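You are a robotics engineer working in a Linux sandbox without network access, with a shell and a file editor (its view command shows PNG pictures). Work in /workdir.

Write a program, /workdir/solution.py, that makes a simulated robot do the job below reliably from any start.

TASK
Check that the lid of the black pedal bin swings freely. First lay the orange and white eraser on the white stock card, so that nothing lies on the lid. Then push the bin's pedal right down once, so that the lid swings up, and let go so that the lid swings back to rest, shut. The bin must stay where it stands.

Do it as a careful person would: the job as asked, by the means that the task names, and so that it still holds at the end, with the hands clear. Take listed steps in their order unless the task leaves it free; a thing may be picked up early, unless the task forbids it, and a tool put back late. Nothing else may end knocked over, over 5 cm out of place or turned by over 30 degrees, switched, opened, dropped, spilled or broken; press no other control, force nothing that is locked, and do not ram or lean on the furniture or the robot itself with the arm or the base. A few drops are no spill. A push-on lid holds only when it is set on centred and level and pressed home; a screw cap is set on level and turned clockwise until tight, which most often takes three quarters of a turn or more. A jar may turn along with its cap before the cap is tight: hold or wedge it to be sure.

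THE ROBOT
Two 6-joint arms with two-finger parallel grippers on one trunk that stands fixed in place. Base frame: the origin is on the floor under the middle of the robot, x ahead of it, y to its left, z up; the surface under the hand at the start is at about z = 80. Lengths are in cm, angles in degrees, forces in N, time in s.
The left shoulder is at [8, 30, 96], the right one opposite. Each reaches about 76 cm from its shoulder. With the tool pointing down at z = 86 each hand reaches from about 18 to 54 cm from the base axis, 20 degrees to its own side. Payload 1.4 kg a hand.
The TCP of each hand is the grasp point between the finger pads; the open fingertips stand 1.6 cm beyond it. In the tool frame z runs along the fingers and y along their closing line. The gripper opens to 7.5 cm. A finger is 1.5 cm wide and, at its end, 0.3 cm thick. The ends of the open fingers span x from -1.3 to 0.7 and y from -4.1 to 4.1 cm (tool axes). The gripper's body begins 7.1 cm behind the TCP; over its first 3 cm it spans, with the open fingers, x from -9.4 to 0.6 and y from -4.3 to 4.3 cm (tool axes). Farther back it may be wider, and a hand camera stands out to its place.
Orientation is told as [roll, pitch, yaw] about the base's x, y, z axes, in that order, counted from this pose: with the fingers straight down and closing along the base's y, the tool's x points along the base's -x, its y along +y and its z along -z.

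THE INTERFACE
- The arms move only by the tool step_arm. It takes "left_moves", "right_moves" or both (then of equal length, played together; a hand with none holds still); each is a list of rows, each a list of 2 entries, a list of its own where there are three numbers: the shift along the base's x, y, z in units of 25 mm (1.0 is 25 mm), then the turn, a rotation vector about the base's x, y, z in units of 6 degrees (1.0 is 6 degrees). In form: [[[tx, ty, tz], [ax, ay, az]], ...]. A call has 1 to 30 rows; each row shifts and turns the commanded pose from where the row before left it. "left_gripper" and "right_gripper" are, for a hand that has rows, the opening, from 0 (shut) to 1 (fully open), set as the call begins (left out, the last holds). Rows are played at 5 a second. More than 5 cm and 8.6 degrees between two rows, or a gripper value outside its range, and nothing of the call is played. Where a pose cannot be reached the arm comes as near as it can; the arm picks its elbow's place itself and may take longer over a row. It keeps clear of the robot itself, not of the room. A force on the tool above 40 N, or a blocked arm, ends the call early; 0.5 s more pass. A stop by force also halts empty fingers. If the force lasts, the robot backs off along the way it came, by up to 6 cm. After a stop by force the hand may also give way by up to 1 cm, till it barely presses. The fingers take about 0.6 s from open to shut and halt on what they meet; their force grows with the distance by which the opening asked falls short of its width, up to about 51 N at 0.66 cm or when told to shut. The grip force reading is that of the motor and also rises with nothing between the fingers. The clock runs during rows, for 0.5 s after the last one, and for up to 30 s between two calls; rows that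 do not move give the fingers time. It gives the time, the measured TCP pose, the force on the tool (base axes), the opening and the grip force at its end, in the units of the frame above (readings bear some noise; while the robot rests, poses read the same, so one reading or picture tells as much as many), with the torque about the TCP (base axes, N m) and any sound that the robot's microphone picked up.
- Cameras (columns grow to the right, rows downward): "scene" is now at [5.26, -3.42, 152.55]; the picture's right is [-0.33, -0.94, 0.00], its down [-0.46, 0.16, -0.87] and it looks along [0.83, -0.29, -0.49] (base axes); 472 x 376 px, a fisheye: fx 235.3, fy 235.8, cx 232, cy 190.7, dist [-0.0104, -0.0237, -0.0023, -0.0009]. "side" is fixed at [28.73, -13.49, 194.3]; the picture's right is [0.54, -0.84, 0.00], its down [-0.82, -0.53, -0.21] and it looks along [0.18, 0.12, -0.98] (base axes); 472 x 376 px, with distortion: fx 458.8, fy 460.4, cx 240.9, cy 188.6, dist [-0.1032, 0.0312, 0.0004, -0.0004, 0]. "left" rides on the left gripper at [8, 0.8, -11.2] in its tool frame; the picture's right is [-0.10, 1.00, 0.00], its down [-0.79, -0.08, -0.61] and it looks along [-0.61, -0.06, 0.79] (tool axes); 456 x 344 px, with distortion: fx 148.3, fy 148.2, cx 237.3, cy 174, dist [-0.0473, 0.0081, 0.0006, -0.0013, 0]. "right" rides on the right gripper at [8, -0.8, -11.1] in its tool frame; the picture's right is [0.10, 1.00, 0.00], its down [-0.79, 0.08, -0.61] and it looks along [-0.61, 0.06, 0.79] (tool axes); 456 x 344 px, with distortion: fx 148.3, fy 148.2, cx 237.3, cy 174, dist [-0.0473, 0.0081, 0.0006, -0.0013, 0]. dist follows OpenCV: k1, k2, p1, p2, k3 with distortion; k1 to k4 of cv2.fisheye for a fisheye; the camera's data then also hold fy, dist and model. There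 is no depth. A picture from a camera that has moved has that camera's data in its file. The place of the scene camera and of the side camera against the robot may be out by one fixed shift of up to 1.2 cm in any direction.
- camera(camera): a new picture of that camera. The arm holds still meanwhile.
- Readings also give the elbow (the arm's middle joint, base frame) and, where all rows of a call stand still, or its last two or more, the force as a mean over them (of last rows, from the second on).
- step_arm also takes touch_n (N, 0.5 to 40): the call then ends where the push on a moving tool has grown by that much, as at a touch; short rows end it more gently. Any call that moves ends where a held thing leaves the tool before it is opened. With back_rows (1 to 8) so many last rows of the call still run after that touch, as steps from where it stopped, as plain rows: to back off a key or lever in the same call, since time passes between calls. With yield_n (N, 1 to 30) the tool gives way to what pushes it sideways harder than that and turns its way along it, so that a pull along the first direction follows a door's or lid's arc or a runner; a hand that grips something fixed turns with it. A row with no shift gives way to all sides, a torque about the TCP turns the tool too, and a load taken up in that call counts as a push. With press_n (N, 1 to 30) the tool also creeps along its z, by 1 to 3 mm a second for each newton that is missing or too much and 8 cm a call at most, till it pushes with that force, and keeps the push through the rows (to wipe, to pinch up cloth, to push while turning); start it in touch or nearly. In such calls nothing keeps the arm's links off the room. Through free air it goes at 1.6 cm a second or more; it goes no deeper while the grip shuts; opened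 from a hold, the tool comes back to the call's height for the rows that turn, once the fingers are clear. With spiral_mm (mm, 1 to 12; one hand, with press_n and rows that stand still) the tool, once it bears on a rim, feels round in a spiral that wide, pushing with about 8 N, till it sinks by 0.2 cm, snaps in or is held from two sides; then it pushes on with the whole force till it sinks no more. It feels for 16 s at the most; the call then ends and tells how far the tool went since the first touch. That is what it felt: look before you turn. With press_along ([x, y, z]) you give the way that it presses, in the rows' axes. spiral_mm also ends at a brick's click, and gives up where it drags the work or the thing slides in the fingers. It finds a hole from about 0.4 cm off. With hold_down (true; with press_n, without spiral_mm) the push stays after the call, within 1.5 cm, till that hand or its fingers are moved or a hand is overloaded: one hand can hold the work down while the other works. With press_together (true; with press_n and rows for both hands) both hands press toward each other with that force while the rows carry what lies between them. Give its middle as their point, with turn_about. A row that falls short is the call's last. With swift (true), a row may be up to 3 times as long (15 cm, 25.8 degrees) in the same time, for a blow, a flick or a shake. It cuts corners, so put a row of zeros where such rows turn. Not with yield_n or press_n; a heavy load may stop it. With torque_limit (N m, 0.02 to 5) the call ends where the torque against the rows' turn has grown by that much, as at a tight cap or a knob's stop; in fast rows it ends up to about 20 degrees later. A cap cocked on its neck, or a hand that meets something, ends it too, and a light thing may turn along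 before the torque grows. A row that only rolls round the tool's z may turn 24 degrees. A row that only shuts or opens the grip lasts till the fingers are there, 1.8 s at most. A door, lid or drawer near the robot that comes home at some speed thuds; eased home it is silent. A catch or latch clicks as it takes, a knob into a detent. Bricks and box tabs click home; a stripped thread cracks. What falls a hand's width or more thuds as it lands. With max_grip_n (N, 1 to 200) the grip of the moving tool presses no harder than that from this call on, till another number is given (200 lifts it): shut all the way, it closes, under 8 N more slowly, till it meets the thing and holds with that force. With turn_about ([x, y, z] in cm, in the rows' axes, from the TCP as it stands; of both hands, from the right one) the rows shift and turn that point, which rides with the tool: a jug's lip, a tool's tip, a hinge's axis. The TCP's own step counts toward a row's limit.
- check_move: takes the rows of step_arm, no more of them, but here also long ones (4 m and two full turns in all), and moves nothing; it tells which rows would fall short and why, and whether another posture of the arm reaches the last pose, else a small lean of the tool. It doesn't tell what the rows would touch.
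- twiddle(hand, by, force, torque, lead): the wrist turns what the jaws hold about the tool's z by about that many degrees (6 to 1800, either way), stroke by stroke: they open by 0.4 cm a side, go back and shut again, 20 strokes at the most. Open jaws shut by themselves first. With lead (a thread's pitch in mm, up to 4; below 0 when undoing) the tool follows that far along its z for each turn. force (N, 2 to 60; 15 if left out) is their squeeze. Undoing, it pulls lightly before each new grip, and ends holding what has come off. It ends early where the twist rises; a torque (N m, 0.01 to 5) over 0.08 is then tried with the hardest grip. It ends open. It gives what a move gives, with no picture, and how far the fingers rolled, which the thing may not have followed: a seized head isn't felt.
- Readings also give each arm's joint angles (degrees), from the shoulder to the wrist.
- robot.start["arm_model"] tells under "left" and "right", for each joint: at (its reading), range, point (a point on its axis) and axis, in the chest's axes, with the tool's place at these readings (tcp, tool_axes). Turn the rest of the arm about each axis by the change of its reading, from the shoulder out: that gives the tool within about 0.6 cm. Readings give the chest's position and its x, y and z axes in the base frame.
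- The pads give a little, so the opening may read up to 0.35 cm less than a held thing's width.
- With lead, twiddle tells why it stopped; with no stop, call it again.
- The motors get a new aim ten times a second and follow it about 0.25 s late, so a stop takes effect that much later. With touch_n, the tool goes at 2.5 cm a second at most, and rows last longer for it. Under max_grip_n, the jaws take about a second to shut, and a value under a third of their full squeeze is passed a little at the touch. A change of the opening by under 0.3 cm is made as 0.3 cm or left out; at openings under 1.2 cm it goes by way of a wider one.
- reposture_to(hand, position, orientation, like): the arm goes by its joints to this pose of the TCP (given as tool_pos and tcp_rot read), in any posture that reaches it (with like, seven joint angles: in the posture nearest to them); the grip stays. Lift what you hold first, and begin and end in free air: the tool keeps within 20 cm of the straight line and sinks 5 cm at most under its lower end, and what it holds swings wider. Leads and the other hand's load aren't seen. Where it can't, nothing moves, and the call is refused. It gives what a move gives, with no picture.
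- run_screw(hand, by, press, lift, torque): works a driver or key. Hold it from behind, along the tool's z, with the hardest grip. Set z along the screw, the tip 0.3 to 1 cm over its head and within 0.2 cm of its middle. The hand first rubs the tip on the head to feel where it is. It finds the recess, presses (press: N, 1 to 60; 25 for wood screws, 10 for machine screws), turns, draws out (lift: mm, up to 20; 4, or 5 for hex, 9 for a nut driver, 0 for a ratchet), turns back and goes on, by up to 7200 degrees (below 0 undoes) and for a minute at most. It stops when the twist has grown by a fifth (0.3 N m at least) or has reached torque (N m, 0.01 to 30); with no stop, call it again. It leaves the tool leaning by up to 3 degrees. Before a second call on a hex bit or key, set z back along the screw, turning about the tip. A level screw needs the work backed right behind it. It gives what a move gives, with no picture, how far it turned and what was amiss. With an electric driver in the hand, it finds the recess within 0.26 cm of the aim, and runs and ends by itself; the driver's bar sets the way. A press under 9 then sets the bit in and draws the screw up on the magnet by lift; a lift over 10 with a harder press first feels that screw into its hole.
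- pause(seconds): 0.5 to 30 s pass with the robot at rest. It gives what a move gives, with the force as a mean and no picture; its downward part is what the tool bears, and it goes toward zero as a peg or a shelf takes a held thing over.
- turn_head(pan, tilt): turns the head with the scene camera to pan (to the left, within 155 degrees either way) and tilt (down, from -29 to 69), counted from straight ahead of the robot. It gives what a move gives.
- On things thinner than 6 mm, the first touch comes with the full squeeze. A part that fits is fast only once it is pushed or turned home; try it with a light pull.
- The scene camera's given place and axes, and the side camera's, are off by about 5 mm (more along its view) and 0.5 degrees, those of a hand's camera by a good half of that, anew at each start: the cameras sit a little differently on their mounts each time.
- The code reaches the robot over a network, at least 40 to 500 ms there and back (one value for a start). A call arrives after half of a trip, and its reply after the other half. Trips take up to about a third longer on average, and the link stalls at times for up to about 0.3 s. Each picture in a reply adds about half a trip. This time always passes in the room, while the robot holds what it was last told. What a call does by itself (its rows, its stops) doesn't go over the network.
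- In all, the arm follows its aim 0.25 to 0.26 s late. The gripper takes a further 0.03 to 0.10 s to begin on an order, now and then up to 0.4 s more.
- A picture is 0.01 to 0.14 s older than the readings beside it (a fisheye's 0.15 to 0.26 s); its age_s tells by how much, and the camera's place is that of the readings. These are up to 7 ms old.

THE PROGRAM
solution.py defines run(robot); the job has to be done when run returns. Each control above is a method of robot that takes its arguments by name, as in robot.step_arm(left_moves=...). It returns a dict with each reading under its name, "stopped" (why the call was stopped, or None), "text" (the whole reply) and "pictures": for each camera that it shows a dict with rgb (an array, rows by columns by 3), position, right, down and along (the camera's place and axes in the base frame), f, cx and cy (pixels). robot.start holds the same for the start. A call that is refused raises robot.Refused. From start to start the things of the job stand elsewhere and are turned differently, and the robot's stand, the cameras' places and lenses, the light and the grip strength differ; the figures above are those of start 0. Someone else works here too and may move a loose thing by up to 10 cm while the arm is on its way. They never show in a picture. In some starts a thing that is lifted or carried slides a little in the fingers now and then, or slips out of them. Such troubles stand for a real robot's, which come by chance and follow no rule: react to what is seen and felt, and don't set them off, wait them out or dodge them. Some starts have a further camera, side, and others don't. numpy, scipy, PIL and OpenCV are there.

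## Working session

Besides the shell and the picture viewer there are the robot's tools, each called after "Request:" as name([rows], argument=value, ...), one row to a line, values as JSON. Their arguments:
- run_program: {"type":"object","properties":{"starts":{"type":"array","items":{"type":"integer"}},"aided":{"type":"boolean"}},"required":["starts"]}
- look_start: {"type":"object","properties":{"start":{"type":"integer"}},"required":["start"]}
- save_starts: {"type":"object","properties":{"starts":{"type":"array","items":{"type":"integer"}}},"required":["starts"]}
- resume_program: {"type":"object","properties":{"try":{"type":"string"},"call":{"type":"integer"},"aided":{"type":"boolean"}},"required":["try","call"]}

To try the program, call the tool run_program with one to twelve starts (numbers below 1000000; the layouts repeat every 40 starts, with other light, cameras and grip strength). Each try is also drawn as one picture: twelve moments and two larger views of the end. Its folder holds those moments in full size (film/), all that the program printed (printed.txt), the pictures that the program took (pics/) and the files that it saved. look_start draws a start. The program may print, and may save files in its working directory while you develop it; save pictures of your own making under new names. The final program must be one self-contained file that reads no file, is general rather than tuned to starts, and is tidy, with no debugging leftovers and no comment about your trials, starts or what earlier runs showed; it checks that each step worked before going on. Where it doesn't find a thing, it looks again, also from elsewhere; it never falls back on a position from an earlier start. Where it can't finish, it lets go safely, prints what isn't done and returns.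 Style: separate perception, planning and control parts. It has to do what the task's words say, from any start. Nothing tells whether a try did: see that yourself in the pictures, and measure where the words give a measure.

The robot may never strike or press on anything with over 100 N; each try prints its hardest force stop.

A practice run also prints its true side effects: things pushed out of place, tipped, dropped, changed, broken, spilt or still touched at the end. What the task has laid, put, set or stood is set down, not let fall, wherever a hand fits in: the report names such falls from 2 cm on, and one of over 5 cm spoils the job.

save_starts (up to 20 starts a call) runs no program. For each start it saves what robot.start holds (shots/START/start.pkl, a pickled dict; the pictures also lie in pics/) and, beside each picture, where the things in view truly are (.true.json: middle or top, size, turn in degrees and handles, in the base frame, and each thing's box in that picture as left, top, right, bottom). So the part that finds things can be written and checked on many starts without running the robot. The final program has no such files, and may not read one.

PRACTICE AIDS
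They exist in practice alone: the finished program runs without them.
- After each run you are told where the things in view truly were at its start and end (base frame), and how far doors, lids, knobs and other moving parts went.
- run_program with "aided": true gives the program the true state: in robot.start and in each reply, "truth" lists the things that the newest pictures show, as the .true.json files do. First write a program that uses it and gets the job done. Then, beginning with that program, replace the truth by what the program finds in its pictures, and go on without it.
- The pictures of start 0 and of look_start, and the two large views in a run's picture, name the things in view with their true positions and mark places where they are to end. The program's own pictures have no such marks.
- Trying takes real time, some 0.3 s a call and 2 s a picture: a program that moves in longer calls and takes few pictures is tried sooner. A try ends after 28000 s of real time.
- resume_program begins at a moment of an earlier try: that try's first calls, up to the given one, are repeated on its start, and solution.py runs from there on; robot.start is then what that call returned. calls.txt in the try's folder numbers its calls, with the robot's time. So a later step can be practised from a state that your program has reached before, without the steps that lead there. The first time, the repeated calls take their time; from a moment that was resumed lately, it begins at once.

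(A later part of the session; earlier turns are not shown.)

```bash
cd /workdir; cat src/c_planning2.py src/d_control.py
```

```text
@dataclass(frozen=True)
class Grasp:
    """How a hand takes the eraser: across its width or, where it must, from end to end.

    With a sweep the fingers don't shut: one of them pushes the eraser's near end that far, into line with them.
    """
    pose: Pose
    heading: float
    hold: Hold
    sweep: np.ndarray
    cost: float


@dataclass(frozen=True)
class Placing:
    """How a hand sets the eraser down: it comes down along poses, the last with the eraser flat."""
    poses: list
    eraser: Pose
    heading: float
    lean: float
    cost: float


def shortfall(value, wanted):
    return max(0.0, wanted - value)


def leans_over_the_table(swing):
    """Low down the wrist stays near the arm's own line, so that it keeps off what stands around."""
    return [lean for lean in range(0, 49, 6) if np.sin(np.radians(lean)) * np.radians(abs(swing)) < 0.3]


def straddle(skew, shift, wanted):
    """How far aside of the eraser's middle to centre the fingers, as near to wanted as may be; and their room."""
    outline = np.vstack([chain([-1, s, 0], [1, s, 0], 13) for s in (-1, 1)]) * ERASER_SIZE / 2
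    outline = outline @ turn_by(skew * UP)
    aside = outline[outline[:, 0] < max(shift, -1.0) + 1.5, 1]
    middle, room = (aside.max() + aside.min()) / 2, (FULL_GAP - np.ptp(aside)) / 2
    play = max(0.0, room - FINGER_ROOM)
    return float(np.clip(wanted, middle - play, middle + play)), room


def bite(skew, shift):
    """How far the fingertips reach past the corner of the eraser that they meet."""
    return shift + abs(ERASER_SIZE * [1, -1, 0] / 2 @ level(abs(skew)))


def tactic(skew, shift, place):
    """How to go at an eraser that lies so far ahead of and aside from the lid's middle.

    Gives how far aside of it the fingers come down, how far aside they then sweep, and the cost. They push it
    up the dome rather than down. Where they might miss its corner, they only sweep it into line.
    """
    askew, depth = abs(wrap(skew, 90)), bite(skew, shift)
    advance = bite(0, 0) - bite(askew, 0)
    if depth > 1.2 + 0.036 * askew:
        aside, room = straddle(skew, shift, np.clip(-place[1], -1.0, 1.0))
        sweep, drift, danger = 0.0, aside, 1.5
        cost = 0.45 * shortfall(depth, 3.4) + shortfall(depth, 2.0) + 0.015 * askew
    elif askew > 12 and depth > 0.6:
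        way = -np.sign(skew)
        aside, room = straddle(skew, shift, way * FULL_GAP)
        sweep, drift, danger = way * SWEEP_END - aside, way * 0.026 * askew, 4.0
        cost = SWEEP_COST + 0.8 * shortfall(depth, 1.8)
    else:
        return 0.0, 0.0, np.inf
    radius = np.hypot(place[0] + advance, abs(place[1] + drift) + AIM_ERROR)
    return aside, sweep, cost + 0.8 * shortfall(room, 2.0) + danger * shortfall(CROWN_RADIUS - 0.4, radius)


def distance_to_line(points, start, end):
    way = end - start
    part = np.clip((points - start) @ way / (way @ way), 0, 1)
    return np.linalg.norm(points - start - part[:, None] * way, axis=1)


class Planner:
    """Poses and routes for one arm, clear of the bin, the table, the other arm and the robot's stand."""

    def __init__(self, arm, bin_, other_balls, gap=FULL_GAP):
        self.arm, self.bin, self.other_balls, self.gap = arm, bin_, other_balls, gap

    def room(self, pose):
        """The least distance from the arm to anything at this pose; -inf if it is out of reach."""
        posture = self.arm.posture(pose, reserve=0.3)
        if posture is None:
            return -np.inf
        centres, radii = balls = self.arm.balls(posture, self.gap)
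        others, other_radii = self.other_balls
        apart = np.linalg.norm(centres[:, None] - others, axis=2) - radii[:, None] - other_radii
        from_stand = distance_to_box(centres, ROBOT_STAND) - radii
        return min(clearance(self.bin, balls), apart.min() - ARM_SPACING, from_stand.min() - STAND_SPACING)

    def strain(self, pose):
        """How tight a pose with the fingertips on a surface is; inf if it won't do."""
        posture = self.arm.posture(pose)
        if posture is None:
            return np.inf
        room = min(clearance(self.bin, self.arm.camera_balls(pose)),
                   clearance(self.bin, self.arm.link_balls(posture)))
        if room < 0.2 or self.room(pose) < -0.3:
            return np.inf
        return (shortfall(room, 2.4) + shortfall(room, 1.2) + 0.35 * shortfall(posture.spare_reach, 3.5)
                + 0.05 * shortfall(posture.spare_angle, 15))

    def above(self, pose, heading, height):
        """A pose so much higher, and as far back as the arm needs; None if there is none."""
        if height < HOVER_HEIGHT:
            ways, needed = [level(heading)], min(0.3, self.room(pose))
        else:
            ways, needed = [level(heading), level(heading_of(pose.p - self.arm.base))], 4.0
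        for back, way in product((0.0, 0.3, 0.6, 1.0, 1.4, 1.8), ways):
            higher = pose.shifted(height * (UP - back * way))
            posture = self.arm.posture(higher)
            if posture and posture.spare_reach > REACH_RESERVE + 0.1 * height and self.room(higher) > needed:
                return higher
        return None

    def is_approachable(self, pose, heading):
        return all(self.above(pose, heading, height) for height in (READY_HEIGHT, HOVER_HEIGHT))

    def lookout(self, grasp, head):
        """A pose behind the grasp, with the whole lid in the hand's view and the eraser in the head's."""
        hover, options = self.above(grasp.pose, grasp.heading, HOVER_HEIGHT), []
        for angle, back in product(range(-60, 61, 30), range(0, 21, 4)):
            pose = hover.shifted(-back * level(grasp.heading + angle))
            posture = self.arm.posture(pose)
            if posture and self.room(pose) > 4.0:
                sight = (self.bin.p - pose.to_base(self.arm.camera_in_tool))[:2]
                centres, radii = joined([self.arm.balls(posture, self.gap), self.arm.finger_balls(pose, self.gap)])
                hides = (distance_to_line(centres, head, grasp.pose.p) - radii).min() < 4.5
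                options.append((0.05 * back + 0.5 * shortfall(np.linalg.norm(sight), LOOKOUT_RANGE) + 1.5 * hides
                                + 0.05 * shortfall(20, abs(wrap(heading_of(sight) - grasp.heading))), pose))
        return min(options, key=lambda option: option[0])[1]

    def peek(self):
        """A pose high beside the bin, from which the hand's camera sees past it; or None."""
        for aside, back, lean in product((24, 30), (6, 12, 18), (40, 50)):
            point = self.bin.p + [-back, np.sign(self.arm.base[1]) * aside, PEEK_HEIGHT]
            pose = Pose(point, aim(heading_of(point - self.arm.base), lean))
            if self.arm.posture(pose) and self.room(pose) > TRAVEL_MARGINS[0]:
                return pose
        return None

    def grasps(self, eraser, skew, shift, heading):
        """The grasps of one style, at each lean that will do."""
        slope, swing = tilt_to(eraser.R[:, 2]), abs(wrap(heading - heading_of(eraser.p - self.arm.base)))
        ahead, across = slope @ level(heading), slope @ level(heading + 90)
        place = is_on_lid(eraser) * (eraser.p - self.bin.p) @ np.column_stack([level(heading), level(heading + 90)])
        aside, sweep, cost = tactic(skew, shift, place)
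        if swing > (65 if is_on_lid(eraser) else 100) or np.isinf(cost):
            return
        tip = eraser.to_base([0, 0, -ERASER_SIZE[2] / 2]) + shift * ahead + aside * across
        yaw = 90 * round((eraser.yaw - heading) / 90) if skew == 90 else 180 * round((eraser.yaw - heading) / 180)
        for lean in range(44, 90, 3) if is_on_lid(eraser) else leans_over_the_table(swing):
            axes = slope @ aim(heading, lean)
            pose = Pose(tip - axes @ FINGERTIP, axes)
            strain = self.strain(pose)
            if sweep:
                strain = max(strain, self.strain(pose.shifted(sweep * across)))
            if np.isfinite(strain):
                hold = Hold(self.arm.side, lean, (eraser.p - pose.to_base(PADS)) @ ahead, yaw)
                awkward = 0.004 * swing + 0.015 * abs(lean - BEST_LEAN) + 0.03 * shortfall(75, lean)
                yield Grasp(pose, heading, hold, sweep * across, cost + strain + awkward)

    def grasp(self, eraser, extra_cost):
        """The best grasp of the eraser, or None."""
        options = [replace(grasp, cost=grasp.cost + extra_cost(grasp))
                   for (skew, shift), flip in product(GRASP_STYLES, (0, 180))
                   for grasp in self.grasps(eraser, skew, shift, wrap(eraser.yaw + skew + flip))]
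        options.sort(key=lambda option: option.cost)
        return next((g for g in options if self.is_approachable(g.pose, g.heading)), None)

    def placing(self, hold, spots, extra_cost):
        """The best way to set the held eraser down on one of the spots, or None."""
        options = []
        ways = [(swing, lean) for swing in range(-60, 61, 10) for lean in leans_over_the_table(swing)]
        for spot, (swing, lean) in product(spots, ways):
            heading = heading_of(spot - self.arm.base) + swing
            axes = aim(heading, lean)
            flat = Pose(spot - hold.ahead * level(heading) - np.append((axes @ PADS)[:2], (axes @ FINGERTIP)[2]), axes)
            cost = self.strain(flat) + 0.03 * abs(lean - hold.lean) + 0.003 * abs(swing)
            if np.isfinite(cost):
                placing = Placing(self.lowering(hold, flat, heading, hold.lean - lean),
                                  eraser_on_table(spot, heading + hold.yaw), heading, lean, cost)
                options.append(replace(placing, cost=cost + extra_cost(placing)))
        options.sort(key=lambda option: option.cost)
        return next((p for p in options if np.isfinite(p.cost) and self.is_approachable(p.poses[0], p.heading)), None)

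    @staticmethod
    def lowering(hold, flat, heading, tilt):
        """A tilted eraser lands on its low end; the hand then goes round that end till it lies flat."""
        low_side = np.sign(tilt)
        lever = max(0.0, ERASER_SIZE[int(hold.endwise)] / 2 + low_side * hold.ahead)
        return [flat.shifted(lever * (low_side * (1 - np.cos(angle)) * level(heading) + np.sin(angle) * UP))
                for angle in np.radians(np.linspace(min(abs(tilt), 80), 0, 4))]

    def press(self):
        """The pose of shut fingers on the pedal that loads the wrist least, and its cost; or None."""
        spot = pedal_spot(self.bin)
        facing, options = self.bin.yaw + 180, []
        for swing, lean, roll in product(range(-30, 31, 10), range(10, 31, 5), (-105, -90, -75, 75, 90, 105)):
            axes = aim(facing + swing, lean, roll)
            pose = Pose(spot - axes @ SHUT_TIP, axes)
            postures = [self.arm.posture(pose.shifted(z * UP)) for z in (-PEDAL_TRAVEL, 0, READY_HEIGHT)]
            if not all(postures):
                continue
            room = min(clearance(self.bin, self.arm.balls(posture, 0), with_pedal=False) for posture in postures)
            lever = np.linalg.norm((spot - postures[0].knuckle)[:2])
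            if room > 1.0:
                options.append((lever + 4 * shortfall(room, 2.5), pose))
        return min(options, key=lambda option: option[0], default=None)

    def line_is_clear(self, start, end, margin):
        """Whether the straight move keeps the margin, but near its ends where they have less."""
        def room(pose):
            tips = self.arm.finger_balls(pose, self.gap)
            return min(self.room(pose), clearance(self.bin, tips))

        length = max(np.linalg.norm(end.p - start.p), 0.4 * np.linalg.norm(turn_between(start.R, end.R)))
        first, last = (max(room(pose), -2.0) - 0.4 for pose in (start, end))
        return all(room(start.toward(end, part)) > min(margin, first + 0.04 * margin * part * length,
                                                       last + 0.04 * margin * (1 - part) * length)
                   for part in np.linspace(0, 1, int(length / 2) + 3)[1:-1])

    def stations(self, margin):
        """Poses in free air that a route may pass through."""
        inward = -np.sign(self.arm.base[1])
        for turn, reach, (z, leans) in product((0, 15, 30, 42, 52, 62), (30, 40, 50), (
                (97, (25, 45)), (112, (45, 65)), (128, (65, 80)))):
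            point = self.arm.base * [1, 1, 0] + reach * level(inward * turn) + z * UP
            poses = (Pose(point, aim(inward * turn, lean)) for lean in leans)
            yield from islice((pose for pose in poses if self.room(pose) > margin + 0.5), 1)

    def route(self, start, goal, table_front):
        """A chain of straight moves to the goal with as wide a margin as can be had; or None."""
        return next(filter(None, (self.shortest_route(start, goal, table_front, margin)
                                  for margin in TRAVEL_MARGINS)), None)

    def shortest_route(self, start, goal, table_front, margin):
        """Stations in front of the table count as a long way round."""
        def effort(a, b):
            return np.linalg.norm(a.p - b.p) + 0.15 * np.linalg.norm(turn_between(a.R, b.R))

        nodes = [start, *self.stations(margin), goal]
        ahead = [effort(node, goal) for node in nodes]
        queue, settled = [(0.0, 0.0, [0])], set()
        while queue:
            _, cost, path = heapq.heappop(queue)
            here = path[-1]
            if here in settled or (here and not self.line_is_clear(nodes[path[-2]], nodes[here], margin)):
                continue
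            if here == len(nodes) - 1:
                return [nodes[i] for i in path[1:]]
            settled.add(here)
            for i in set(range(len(nodes))) - settled:
                total = cost + effort(nodes[here], nodes[i]) + 3 + 5 * shortfall(nodes[i].p[0], table_front)
                heapq.heappush(queue, (total + ahead[i], total, path + [i]))
        return None


# ======================================================================================
# Control
# ======================================================================================

SHIFT_UNIT, TURN_UNIT, MAX_ROWS = 2.5, 6.0, 30
STILL = [[0.0, 0.0, 0.0], [0.0, 0.0, 0.0]]
FIRM_GRIP, GENTLE_GRIP, LOOSE_GRIP = 25, 9, 2
MAX_PRESS = 30.0


class Hand:
    """Moves one hand. Keeps the pose that it was last aimed at, which the soft joints trail."""

    def __init__(self, robot, side):
        self.robot, self.side = robot, side
        self.arm = ArmModel(robot.start, side)
        self.read(robot.start)
        self.aimed = self.pose

    def read(self, reply):
        tilt = Rotation.from_euler("xyz", reply[f"{self.side}_tcp_rot"], degrees=True).as_matrix()
        self.pose = Pose(np.array(reply[f"{self.side}_tool_pos"], float), tilt @ TOOL_DOWN)
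        self.gap = reply[f"{self.side}_finger_gap"]
        self.force = np.array(reply.get(f"{self.side}_mean force", reply[f"{self.side}_force"]), float)

    def play(self, rows, opening=None, **options):
        if opening is not None:
            options[f"{self.side}_gripper"] = opening
        for first in range(0, len(rows), MAX_ROWS):
            reply = self.robot.step_arm(**{f"{self.side}_moves": rows[first:first + MAX_ROWS]}, **options)
            self.read(reply)
            if reply["stopped"] or "out of reach" in reply["text"]:
                self.aimed = self.pose
                raise Setback(f"the {self.side} arm stopped: {reply['stopped'] or 'out of reach'}")

    def move(self, poses, pace=3.0, rest=1, **options):
        """Aims at the poses in turn, at the pace in cm a row, and rests so many rows at each."""
        rows = []
        for pose in map(self.arm.within_reach, poses):
            shift, turn = pose.p - self.aimed.p, turn_between(self.aimed.R, pose.R)
            count = int(max(np.linalg.norm(shift), np.linalg.norm(turn) / 2.2) / pace) + 1
            rows += [[(shift / count / SHIFT_UNIT).tolist(), (turn / count / TURN_UNIT).tolist()]] * count
            rows += [STILL] * rest
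            self.aimed = pose
        self.play(rows, **options)

    def nudge(self, shift, **options):
        self.move([self.aimed.shifted(shift)], pace=1.0, **options)

    def corrected(self, goal):
        """The aim that takes the hand from where it is to the goal, trailing as it does now."""
        return Pose(self.aimed.p + goal.p - self.pose.p, goal.R @ self.pose.R.T @ self.aimed.R)

    def steer(self, goal, tolerance=0.25):
        """Brings the hand itself, not only its aim, to the goal."""
        for _ in range(3):
            if np.linalg.norm(goal.p - self.pose.p) < tolerance:
                break
            self.move([self.corrected(goal)], pace=1.0)

    @property
    def lag(self):
        """How far the hand is above its aim."""
        return self.pose.p[2] - self.aimed.p[2]

    def land(self, height, free_lag, touch=0.8, keep=0.5):
        """Goes down till the hand rests lightly on something at about that height; returns how far above it.

        A touch shows as more lag than the hand had in free air; higher up, it must be a firm one.
        The hand then eases off till it keeps only so much of that lag.
        """
        while self.pose.p[2] > height - 2.5:
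            pressed = self.lag - free_lag
            if pressed > touch * (2.2 if self.pose.p[2] > height + 0.5 else 1):
                self.nudge((pressed - keep) * UP)
                break
            self.nudge(-0.4 * UP)
        return self.pose.p[2] - height

    def sweep(self, way):
        """From resting on a surface, goes just over it along the way, and a little back."""
        over = self.aimed.shifted(0.9 * UP)
        self.move([over, over.shifted(way + 0.4 * unit(way)), over.shifted(way - 2 * unit(way))], pace=0.4, rest=2)

    def press(self, travel, step=0.5):
        """Pushes a sprung thing down from the touch on until it has gone that far and goes no farther."""
        heights = [self.pose.p[2]]
        while self.force[2] < MAX_PRESS and self.lag < 8.0:
            self.nudge(-step * UP, rest=2)
            heights.append(self.pose.p[2])
            gone = heights[0] - heights[-1]
            if gone > travel + 1.5 or (gone > travel - 0.6 and heights[-3] - heights[-1] < 0.2):
                break
        return heights[0] - heights[-1]

    def grip(self, opening, force=FIRM_GRIP):
        self.robot.step_arm(**{f"{self.side}_moves": [STILL], f"{self.side}_gripper": opening}, max_grip_n=force)
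        self.read(self.robot.pause(seconds=1.0))

    def balls(self):
        posture = self.arm.posture(self.pose, reserve=-5.0)
        body = self.arm.balls(posture, self.gap) if posture else self.arm.gripper_balls(self.pose, self.gap)
        return joined([body, self.arm.finger_balls(self.pose, self.gap)])
```

```bash
cd /workdir; cat src/e_job.py; cat dev/trace.py
```

```text
# ======================================================================================
# The job
# ======================================================================================

ERASER_ROUNDS, SAME_TROUBLE = 14, 4
PEDAL_ROUNDS = 3
RELAY_COST = 0.5
NEAT_OVERHANG, MOST_OVERHANG = 0.3, 1.2
LID_UP, LID_SHUT = 40, 15


class Job:
    def __init__(self, robot):
        self.hands = {side: Hand(robot, side) for side in ("left", "right")}
        self.eyes = Eyes(robot, self.hands)
        self.table_front = min(hand.pose.p[0] for hand in self.hands.values())
        self.scene = None
        self.held = None
        self.laid = None
        self.missed = []
        self.failed_placings = 0
        self.layings = 0
        self.lid_as_seen = {}

    def planner(self, side, bin_=None, gap=FULL_GAP):
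        other = self.hands["left" if side == "right" else "right"]
        return Planner(self.hands[side].arm, bin_ or self.scene.bin, other.balls(), gap)

    def travel(self, hand, goal, bin_=None, opening=None, pace=3.0):
        gap = hand.gap if opening is None else opening * FULL_GAP
        table_front = self.table_front if self.held else -np.inf
        route = goal and self.planner(hand.side, bin_, gap).route(hand.pose, goal, table_front)
        if not route:
            raise Setback(f"the {hand.side} arm finds no clear way")
        hand.move(route, pace, opening=opening)

    def rise(self, hand, bin_=None):
        """Takes the hand up from a surface, at first in the plane of its fingers."""
        planner, heading = self.planner(hand.side, bin_), heading_of(np.cross(hand.pose.R[:, 1], UP))
        poses = [planner.above(hand.pose, heading, height) for height in (READY_HEIGHT, HOVER_HEIGHT)]
        hand.move([pose for pose in poses if pose] or [hand.pose.shifted(4 * (UP - level(heading)))], pace=1.5)

    def withdraw(self):
        """Takes the empty hands back, clear of the things and out of the head's view of them."""
        for hand in self.hands.values():
            if np.linalg.norm(hand.pose.p - hand.arm.rest.p) < 3 or (self.held and self.held.side == hand.side):
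                continue
            if self.scene:
                self.travel(hand, hand.arm.rest)
            else:
                hand.move([hand.pose.shifted(6 * UP), hand.arm.rest])

    def find_things(self):
        """From above first; what doesn't show from there is sought with each hand's camera."""
        self.withdraw()
        scene = self.eyes.survey(self.laid)
        for hand in self.hands.values():
            if not (scene.card and scene.eraser):
                self.travel(hand, self.planner(hand.side, scene.bin).peek(), scene.bin, opening=1.0)
                scene = self.eyes.look_around(hand, scene)
                self.travel(hand, hand.arm.rest, scene.bin)
        if not (scene.card and scene.eraser):
            raise Setback(f"the {'card' if scene.eraser else 'eraser'} isn't to be seen")
        self.scene = scene

    # ---- Laying the eraser on the card

    def lay_eraser(self, overhang=NEAT_OVERHANG):
        """Moves the eraser till it is seen on the card. For a far card, one arm leaves it for the other."""
        troubles = []
        for _ in range(ERASER_ROUNDS):
            try:
                if self.held is None:
                    self.find_things()
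                    if self.is_laid(overhang if self.layings < 2 else MOST_OVERHANG):
                        return
                    self.pick_up(self.choose_grasp())
                if self.held:
                    self.set_down()
            except Setback as setback:
                if self.held and not self.still_holds():
                    self.held = None
                troubles.append(str(setback))
                if troubles.count(troubles[-1]) == SAME_TROUBLE:
                    raise
                print(f"Trying again: {setback}.")
        raise Setback("the eraser isn't seen on the card")

    def is_laid(self, overhang):
        return not is_on_lid(self.scene.eraser) and margin_on_card(self.scene.eraser, self.scene.card) > -overhang

    def still_holds(self):
        return self.hands[self.held.side].gap > ERASER_SIZE[2] - 0.4

    def check_hold(self):
        if not self.still_holds():
            raise Setback("the eraser slipped out of the fingers")

    def scene_for(self, side):
        """The scene as that arm reckons places, as far as its camera has shown that yet."""
        if is_on_lid(self.scene.eraser) and side in self.lid_as_seen:
            return self.scene.with_bin(self.lid_as_seen[side])
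        return self.scene

    def choose_grasp(self):
        def like_missed(grasp):
            return sum(0.4 for miss in self.missed
                       if miss.hold.side == grasp.hold.side and np.linalg.norm(miss.pose.p - grasp.pose.p) < 4
                       and abs(wrap(miss.heading - grasp.heading)) < 20)

        options = []
        for side in self.hands:
            scene = self.scene_for(side)
            grasp = self.planner(side, scene.bin).grasp(scene.eraser, like_missed)
            if grasp:
                placing = self.placing_on_card(grasp.hold)
                relay_cost = 1.0 + RELAY_COST if is_on_lid(scene.eraser) else 10.0
                options.append((grasp.cost + (0.4 * placing.cost if placing else relay_cost), grasp))
        if not options:
            self.lid_as_seen.clear()
            raise Setback("no arm reaches the eraser")
        return min(options, key=lambda option: option[0])[1]

    def pick_up(self, grasp):
        """Takes the eraser; where there is no safe grasp of it, only turns it for the next round."""
        hand, scene = self.hands[grasp.hold.side], self.scene_for(grasp.hold.side)
        self.missed.append(grasp)
        orange = self.eyes.orange_from_above() if is_on_lid(scene.eraser) else None
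        if orange:
            self.travel(hand, self.planner(hand.side, scene.bin).lookout(grasp, self.eyes.head_place), scene.bin, 1.0)
            scene = self.eyes.look_at_lid(hand, scene)
            self.eyes.check_unmoved(orange)
            grasp = self.regrasp(hand, scene)
        try:
            for height, leeway in ((HOVER_HEIGHT, 4.0), (READY_HEIGHT, 2.0)):
                for _ in range(3):
                    goal = self.planner(hand.side, scene.bin).above(grasp.pose, grasp.heading, height)
                    self.travel(hand, goal, scene.bin, opening=1.0)
                    scene = self.eyes.look_at_eraser(hand, scene)
                    planned, grasp = grasp, self.regrasp(hand, scene)
                    if (np.linalg.norm(turn_between(planned.pose.R, grasp.pose.R)) < 15
                            and np.linalg.norm(planned.pose.p - grasp.pose.p) < leeway):
                        break
                else:
                    raise Setback("the looks at the eraser don't agree")
            hand.steer(self.planner(hand.side, scene.bin).above(grasp.pose, grasp.heading, READY_HEIGHT))
            if orange:
                self.eyes.check_unmoved(orange)
            self.straddle_eraser(hand, grasp)
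            if grasp.sweep.any():
                hand.sweep(grasp.sweep)
            else:
                self.close_on(hand, grasp.hold)
        finally:
            if np.linalg.norm(hand.pose.p - scene.eraser.p) < HOVER_HEIGHT:
                self.rise(hand, scene.bin)
        if self.held:
            self.check_hold()
            self.missed.pop()

    def regrasp(self, hand, scene):
        """The grasp for the eraser as the hand's camera has just shown it, with little turning of the hand."""
        if is_on_lid(scene.eraser):
            self.lid_as_seen[hand.side] = scene.bin
        grasp = self.planner(hand.side, scene.bin).grasp(
            scene.eraser, lambda other: 0.025 * np.linalg.norm(turn_between(other.pose.R, hand.pose.R)))
        if grasp is None:
            raise Setback(f"the {hand.side} arm doesn't reach the eraser")
        return grasp

    def straddle_eraser(self, hand, grasp):
        hand.move([hand.corrected(grasp.pose.shifted(1.1 * UP))], pace=0.7)
        if hand.land(grasp.pose.p[2], hand.lag) > (0.9 if is_on_lid(self.scene.eraser) else 1.5):
            raise Setback("the fingers didn't get down beside the eraser")

    def close_on(self, hand, hold):
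        """Shuts gently first, and firmly only on what is as wide as the eraser."""
        self.laid = None
        for force in (GENTLE_GRIP, FIRM_GRIP):
            hand.grip(0.0, force)
            gap = hand.gap
            if np.abs(gap + 0.05 - ERASER_SIZE).min() > 0.45 or hold.endwise != (gap > ERASER_SIZE[:2].mean()):
                hand.grip(1.0)
                raise Setback(f"the fingers shut to {gap:.1f} cm, which isn't the eraser")
        self.held = hold

    def placing_on_card(self, hold, like=None):
        def cost(placing):
            margin = margin_on_card(placing.eraser, self.scene.card)
            change = abs(wrap(placing.heading - like.heading)) + abs(placing.lean - like.lean) if like else 0
            off_middle = np.linalg.norm((placing.eraser.p - self.scene.card.p)[:2])
            return 0.8 * shortfall(margin, 1.6) + 0.2 * off_middle + 0.01 * change if margin > 0.3 else np.inf

        spots = self.scene.card.to_base([[along, 0, 0] for along in (-2.2, 0, 2.2)])
        return self.planner(hold.side).placing(hold, spots, cost)

    def placing_for_relay(self):
        """On a bare part of the table, on the card's side of the bin, where both arms reach."""
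        bin_y, card = self.scene.bin.p[1], self.scene.card
        spots = grid(self.table_front + np.array([3, 8]), bin_y + np.sign(card.p[1] - bin_y) * np.array([17, 21, 25]),
                     [TABLE_Z])

        def cost(placing):
            spot = placing.eraser.p
            return 2 * self.eyes.clutter_at(spot) + 0.15 * shortfall(np.linalg.norm(spot - self.scene.bin.p), 25)

        placing = self.planner(self.held.side).placing(self.held, spots, cost)
        if placing is None:
            raise Setback("there is no place for the eraser")
        return placing

    def set_down(self):
        """On the card; on the table where this arm doesn't get it there."""
        hand = self.hands[self.held.side]
        placing = self.placing_on_card(self.held) if self.failed_placings < 2 else None
        self.failed_placings += 1
        for _ in range(3):
            if placing is None:
                break
            self.carry(hand, placing, HOVER_HEIGHT)
            card = self.scene.card
            self.scene, self.held = self.eyes.look_at_card(hand, self.scene, self.held)
            placing = self.placing_on_card(self.held, like=placing)
            if np.linalg.norm(self.scene.card.p - card.p) < 2.5:
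                break
        self.release_on(hand, placing or self.placing_for_relay())
        self.failed_placings = 0
        self.layings += placing is not None

    def carry(self, hand, placing, height):
        self.travel(hand, self.planner(hand.side).above(placing.poses[0], placing.heading, height), pace=2.5)
        self.check_hold()

    def release_on(self, hand, placing):
        """Lowers the eraser in a loose grip, in which it can turn till it lies flat, and lets go of it."""
        if hand.pose.p[2] > placing.poses[0].p[2] + HOVER_HEIGHT + 3:
            self.carry(hand, placing, HOVER_HEIGHT)
        self.carry(hand, placing, READY_HEIGHT + 1)
        try:
            hand.move([hand.corrected(placing.poses[0].shifted(1.6 * UP))], pace=0.7)
            free_lag = max(hand.lag, 0.0)
            hand.nudge(-0.8 * UP)
            self.laid = placing.eraser
            hand.grip(0.0, LOOSE_GRIP)
            start = hand.aimed.p - placing.poses[0].p
            hand.move([Pose(pose.p + start, hand.aimed.R) for pose in placing.poses[1:]], pace=0.5, rest=0)
            hand.land(placing.poses[-1].p[2], free_lag, touch=1.2, keep=0.1)
            self.held = None
            hand.grip(min(1.0, (hand.gap + 2.4) / FULL_GAP))
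        finally:
            self.rise(hand)

    # ---- Working the pedal

    def work_pedal(self):
        """Pushes the pedal right down and lets go. It starts afresh only as long as the pedal hasn't moved."""
        for _ in range(PEDAL_ROUNDS):
            try:
                hand, way_back = self.reach_pedal()
            except Setback as setback:
                print(f"Trying again: {setback}.")
                self.find_things()
                continue
            try:
                travel = hand.press(PEDAL_TRAVEL)
                angle = self.eyes.lid_angle()
            finally:
                hand.move(way_back[:1], pace=0.25)
                hand.move(way_back[1:])
                self.withdraw()
            if angle > LID_UP and travel > PEDAL_TRAVEL - 0.6:
                return
            if angle > LID_SHUT or travel > 1.0:
                raise Setback(f"the pedal went down {travel:.1f} cm and the lid rose {angle} degrees")
        raise Setback("the pedal didn't move")

    def reach_pedal(self):
        """Sets shut fingertips on the pedal; returns the hand and the poses that it came by."""
        options = [(*press, side) for side in self.hands if (press := self.planner(side).press())]
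        if not options:
            raise Setback("no arm reaches the pedal")
        _, pose, side = min(options, key=lambda option: option[0])
        hand, bin_, back = self.hands[side], self.scene.bin, -pose.R[:, 2]
        self.travel(hand, pose.shifted(HOVER_HEIGHT * back - 2 * level(bin_.yaw + 180)), opening=0.0)
        way_back = [hand.aimed]
        try:
            for offset, slack in ((3.5 * back, Eyes.FIRST_LOOK), (READY_HEIGHT * UP, Eyes.NEXT_LOOK)):
                seen = self.eyes.look_at_pedal(hand, bin_, slack)
                if seen is None:
                    raise Setback("the hand's camera doesn't make out the pedal")
                axes, bin_ = seen.R @ bin_.R.T @ pose.R, seen
                pose = Pose(pedal_spot(bin_) - axes @ SHUT_TIP, axes)
                hand.steer(pose.shifted(offset))
            way_back.insert(0, hand.aimed)
            hand.move([hand.corrected(pose.shifted(1.0 * UP))], pace=0.7)
            if abs(hand.land(pose.p[2], hand.lag)) > 1.5:
                raise Setback("the fingers didn't meet the pedal")
        except Setback:
            hand.move(way_back)
            raise
        return hand, way_back

    # ---- The end

    def check_end(self):
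        if self.eyes.lid_angle() > LID_SHUT:
            raise Setback("the lid didn't swing shut")
        self.lay_eraser(MOST_OVERHANG)

    def let_go(self):
        """Sets down what is held and takes the hands clear, as far as that can be done."""
        try:
            if self.held:
                self.release_on(self.hands[self.held.side], self.placing_for_relay())
            self.withdraw()
        except Setback as setback:
            print(f"The hands aren't clear: {setback}.")


def run(robot):
    job = Job(robot)
    steps = [("lay the eraser on the card", job.lay_eraser),
             ("push the pedal right down and let go", job.work_pedal),
             ("see the lid shut and the eraser in place", job.check_end)]
    for number, (_, step) in enumerate(steps):
        try:
            step()
        except (Setback, robot.Refused) as trouble:
            job.let_go()
            print(f"Not done: {'; '.join(name for name, _ in steps[number:])} ({trouble}).")
            return
    print("Done: the eraser lies on the card, and the lid swung up and fell shut again.")


# ---- development only
import pickle, traceback, time as _time
LOG=[]; STATE={}; MOVES=[]
_print=print
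def trace(*a):
    with open('trace.txt','a') as f: _print(*a,file=f)
def print(*a):
    trace(*a); _print(*a)
def T(n):
    return STATE.get(n)
def flat(x):
    if isinstance(x,Pose): return ('P',x.p,x.R)
    if isinstance(x,Scene): return ('S',flat(x.bin),flat(x.card),flat(x.eraser))
    if isinstance(x,Hold): return ('H',x.side,x.lean,x.ahead,x.yaw)
    if isinstance(x,tuple): return list(x)
    if isinstance(x,list): return [flat(y) for y in x]
    return x
class Spy:
    def __init__(s,robot):
        s.r=robot; s.start=robot.start; s.Refused=robot.Refused; s.note(robot.start)
    def note(s,r):
        for t in r.get('truth') or []: STATE[t['name']]=t
        if 'time' in r: STATE['time']=r['time']
        return r
    def step_arm(s,**k):
        r=s.note(s.r.step_arm(**k)); STATE['calls']=STATE.get('calls',0)+1
        if r['stopped'] or r.get('heard') or 'out of reach' in r['text']: trace('   !!',r['time'],r['stopped'],r.get('heard'),[l for l in r['text'].split('\n') if 'reach' in l])
        return r
    def turn_head(s,**k): return s.note(s.r.turn_head(**k))
    def pause(s,**k): return s.note(s.r.pause(**k))
    def camera(s,**k):
        r=s.note(s.r.camera(**k)); H=STATE['hands']
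        LOG.append(dict(args=flat(STATE.get('args')),tag=STATE.get('tag'),cam=k['camera'],pic=r['pictures'][k['camera']],truth={n:t for n,t in STATE.items() if isinstance(t,dict) and 'centre' in t},seen=[t['name'] for t in r.get('truth') or []],
            mounts=STATE['eyes'].mount_errors,hands={n:(h.pose.p,h.pose.R,h.gap,h.balls()) for n,h in H.items()}))
        return r
def er():
    t=T('eraser'); return f"E{t['centre']} y{t['yaw']} t{t['tilt']}" if t else ''
def cd():
    t=T('stock card'); return f" C{t['centre'][:2]} y{t['yaw']}" if t else ''
def traced(cls,name,fmt):
    f=getattr(cls,name)
    def g(s,*a,**k):
        STATE['tag']=name if cls.__name__.endswith('Eyes') else STATE.get('tag')
        if cls.__name__=='Eyes': STATE['args']=[x for x in a if not isinstance(x,Hand)]
        r=f(s,*a,**k); m=fmt(s,r,*a)
        if m is not None: trace(f"{STATE.get('time',0):6.1f} {name}",m)
        return r
    setattr(cls,name,g)
def gs(g): return f"{g.hold.side} c{g.cost:.1f} h{g.heading:.0f} l{g.hold.lean} a{g.hold.ahead:.1f} {'L' if g.hold.endwise else 'W'}{' SWEEP' if g.sweep.any() else ''} {g.pose.p.round(1)}"
def ps(p): return p and f"{p.p.round(1)} y{p.yaw:.0f}"
def hs(h): return f"{h.pose.p} lag{(h.pose.p-h.aimed.p).round(1)} F{h.force.round()} gap {h.gap}"
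traced(Job,'choose_grasp',lambda s,r:gs(r)+f" skew {wrap(r.heading-s.scene.eraser.yaw,180):.0f}")
traced(Hand,'sweep',lambda s,r,w:hs(s)+' '+er())
traced(Job,'straddle_eraser',lambda s,r,h,g:gs(g))
traced(Job,'release_on',lambda s,r,h,p:f"h{p.heading:.0f} l{p.lean} c{p.cost:.1f} {p.eraser.p.round(1)} "+er()+cd())
traced(Job,'rise',lambda s,r,h,*a:f"gap {h.gap} "+er())
traced(Hand,'land',lambda s,r,h,fl,**k:f"{r:.2f} free {fl:.1f} "+hs(s)+' '+er())
traced(Hand,'grip',lambda s,r,*a:f"{a} gap {s.gap} "+er())
traced(Hand,'press',lambda s,r,*a:f"{r:.2f} "+hs(s)+f" pedal {(T('pedal') or {}).get('now')}")
traced(Eyes,'survey',lambda s,r,*a:f"bin {ps(r.bin)} card {ps(r.card)} er {ps(r.eraser)} "+er()+cd())
traced(Eyes,'look_around',lambda s,r,*a:f"card {ps(r.card)} er {ps(r.eraser)} "+er()+cd())
def _o(s,r):
    b=STATE.get('orange0') or r
    if traceback.extract_stack()[-3].name!='check_unmoved': STATE['orange0']=b=r
    return ' '.join(f"{len(n)*a:.1f}/{(np.linalg.norm(n[:,None]-o,axis=2).min(1,initial=99)>0.8).sum()*a:.1f}" for (o,_),(n,a) in zip(b,r))+' '+er()
traced(Eyes,'orange_from_above',_o)
for _n in('look_at_lid','look_at_eraser'): traced(Eyes,_n,lambda s,r,*a:f"bin turn {turn_between(turn_by(180*UP),r.bin.R).round(1)} er {ps(r.eraser)} "+er())
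traced(Eyes,'look_at_card',lambda s,r,*a:f"card {ps(r[0].card)} tilt {r[1].lean-np.degrees(np.arccos(-a[0].pose.R[2,2])):.0f} a{r[1].ahead:.1f} "+er()+cd())
traced(Eyes,'look_at_pedal',lambda s,r,*a:r and f"{pedal_spot(r).round(1)} turn {turn_between(turn_by(180*UP),r.R).round(1)}")
traced(Eyes,'lid_angle',lambda s,r,*a:r)
_play=Hand.play
def _p(s,rows,*a,**k):
    try: _play(s,rows,*a,**k)
    finally: MOVES.append(dict(t=STATE.get('time'),side=s.side,aim=flat(s.aimed),pose=flat(s.pose),gap=s.gap,force=s.force,rows=len(rows),er=T('eraser'),card=T('stock card'),fn=[f.name for f in traceback.extract_stack()[-7:-1] if len(f.name)>2]))
Hand.play=_p
_init=Job.__init__
def _i(s,robot):
    _init(s,robot); STATE['hands']=s.hands; STATE['eyes']=s.eyes; trace('mounts',{k:v.round(2).tolist() for k,v in s.eyes.mount_errors.items()},'side' in robot.start['pictures'])
Job.__init__=_i
_run=run
def run(robot):
    try: _run(Spy(robot))
    finally:
        pickle.dump(LOG,open('log.pkl','wb')); pickle.dump(MOVES,open('moves.pkl','wb')); trace('time',STATE.get('time'),'calls',STATE.get('calls'))
```

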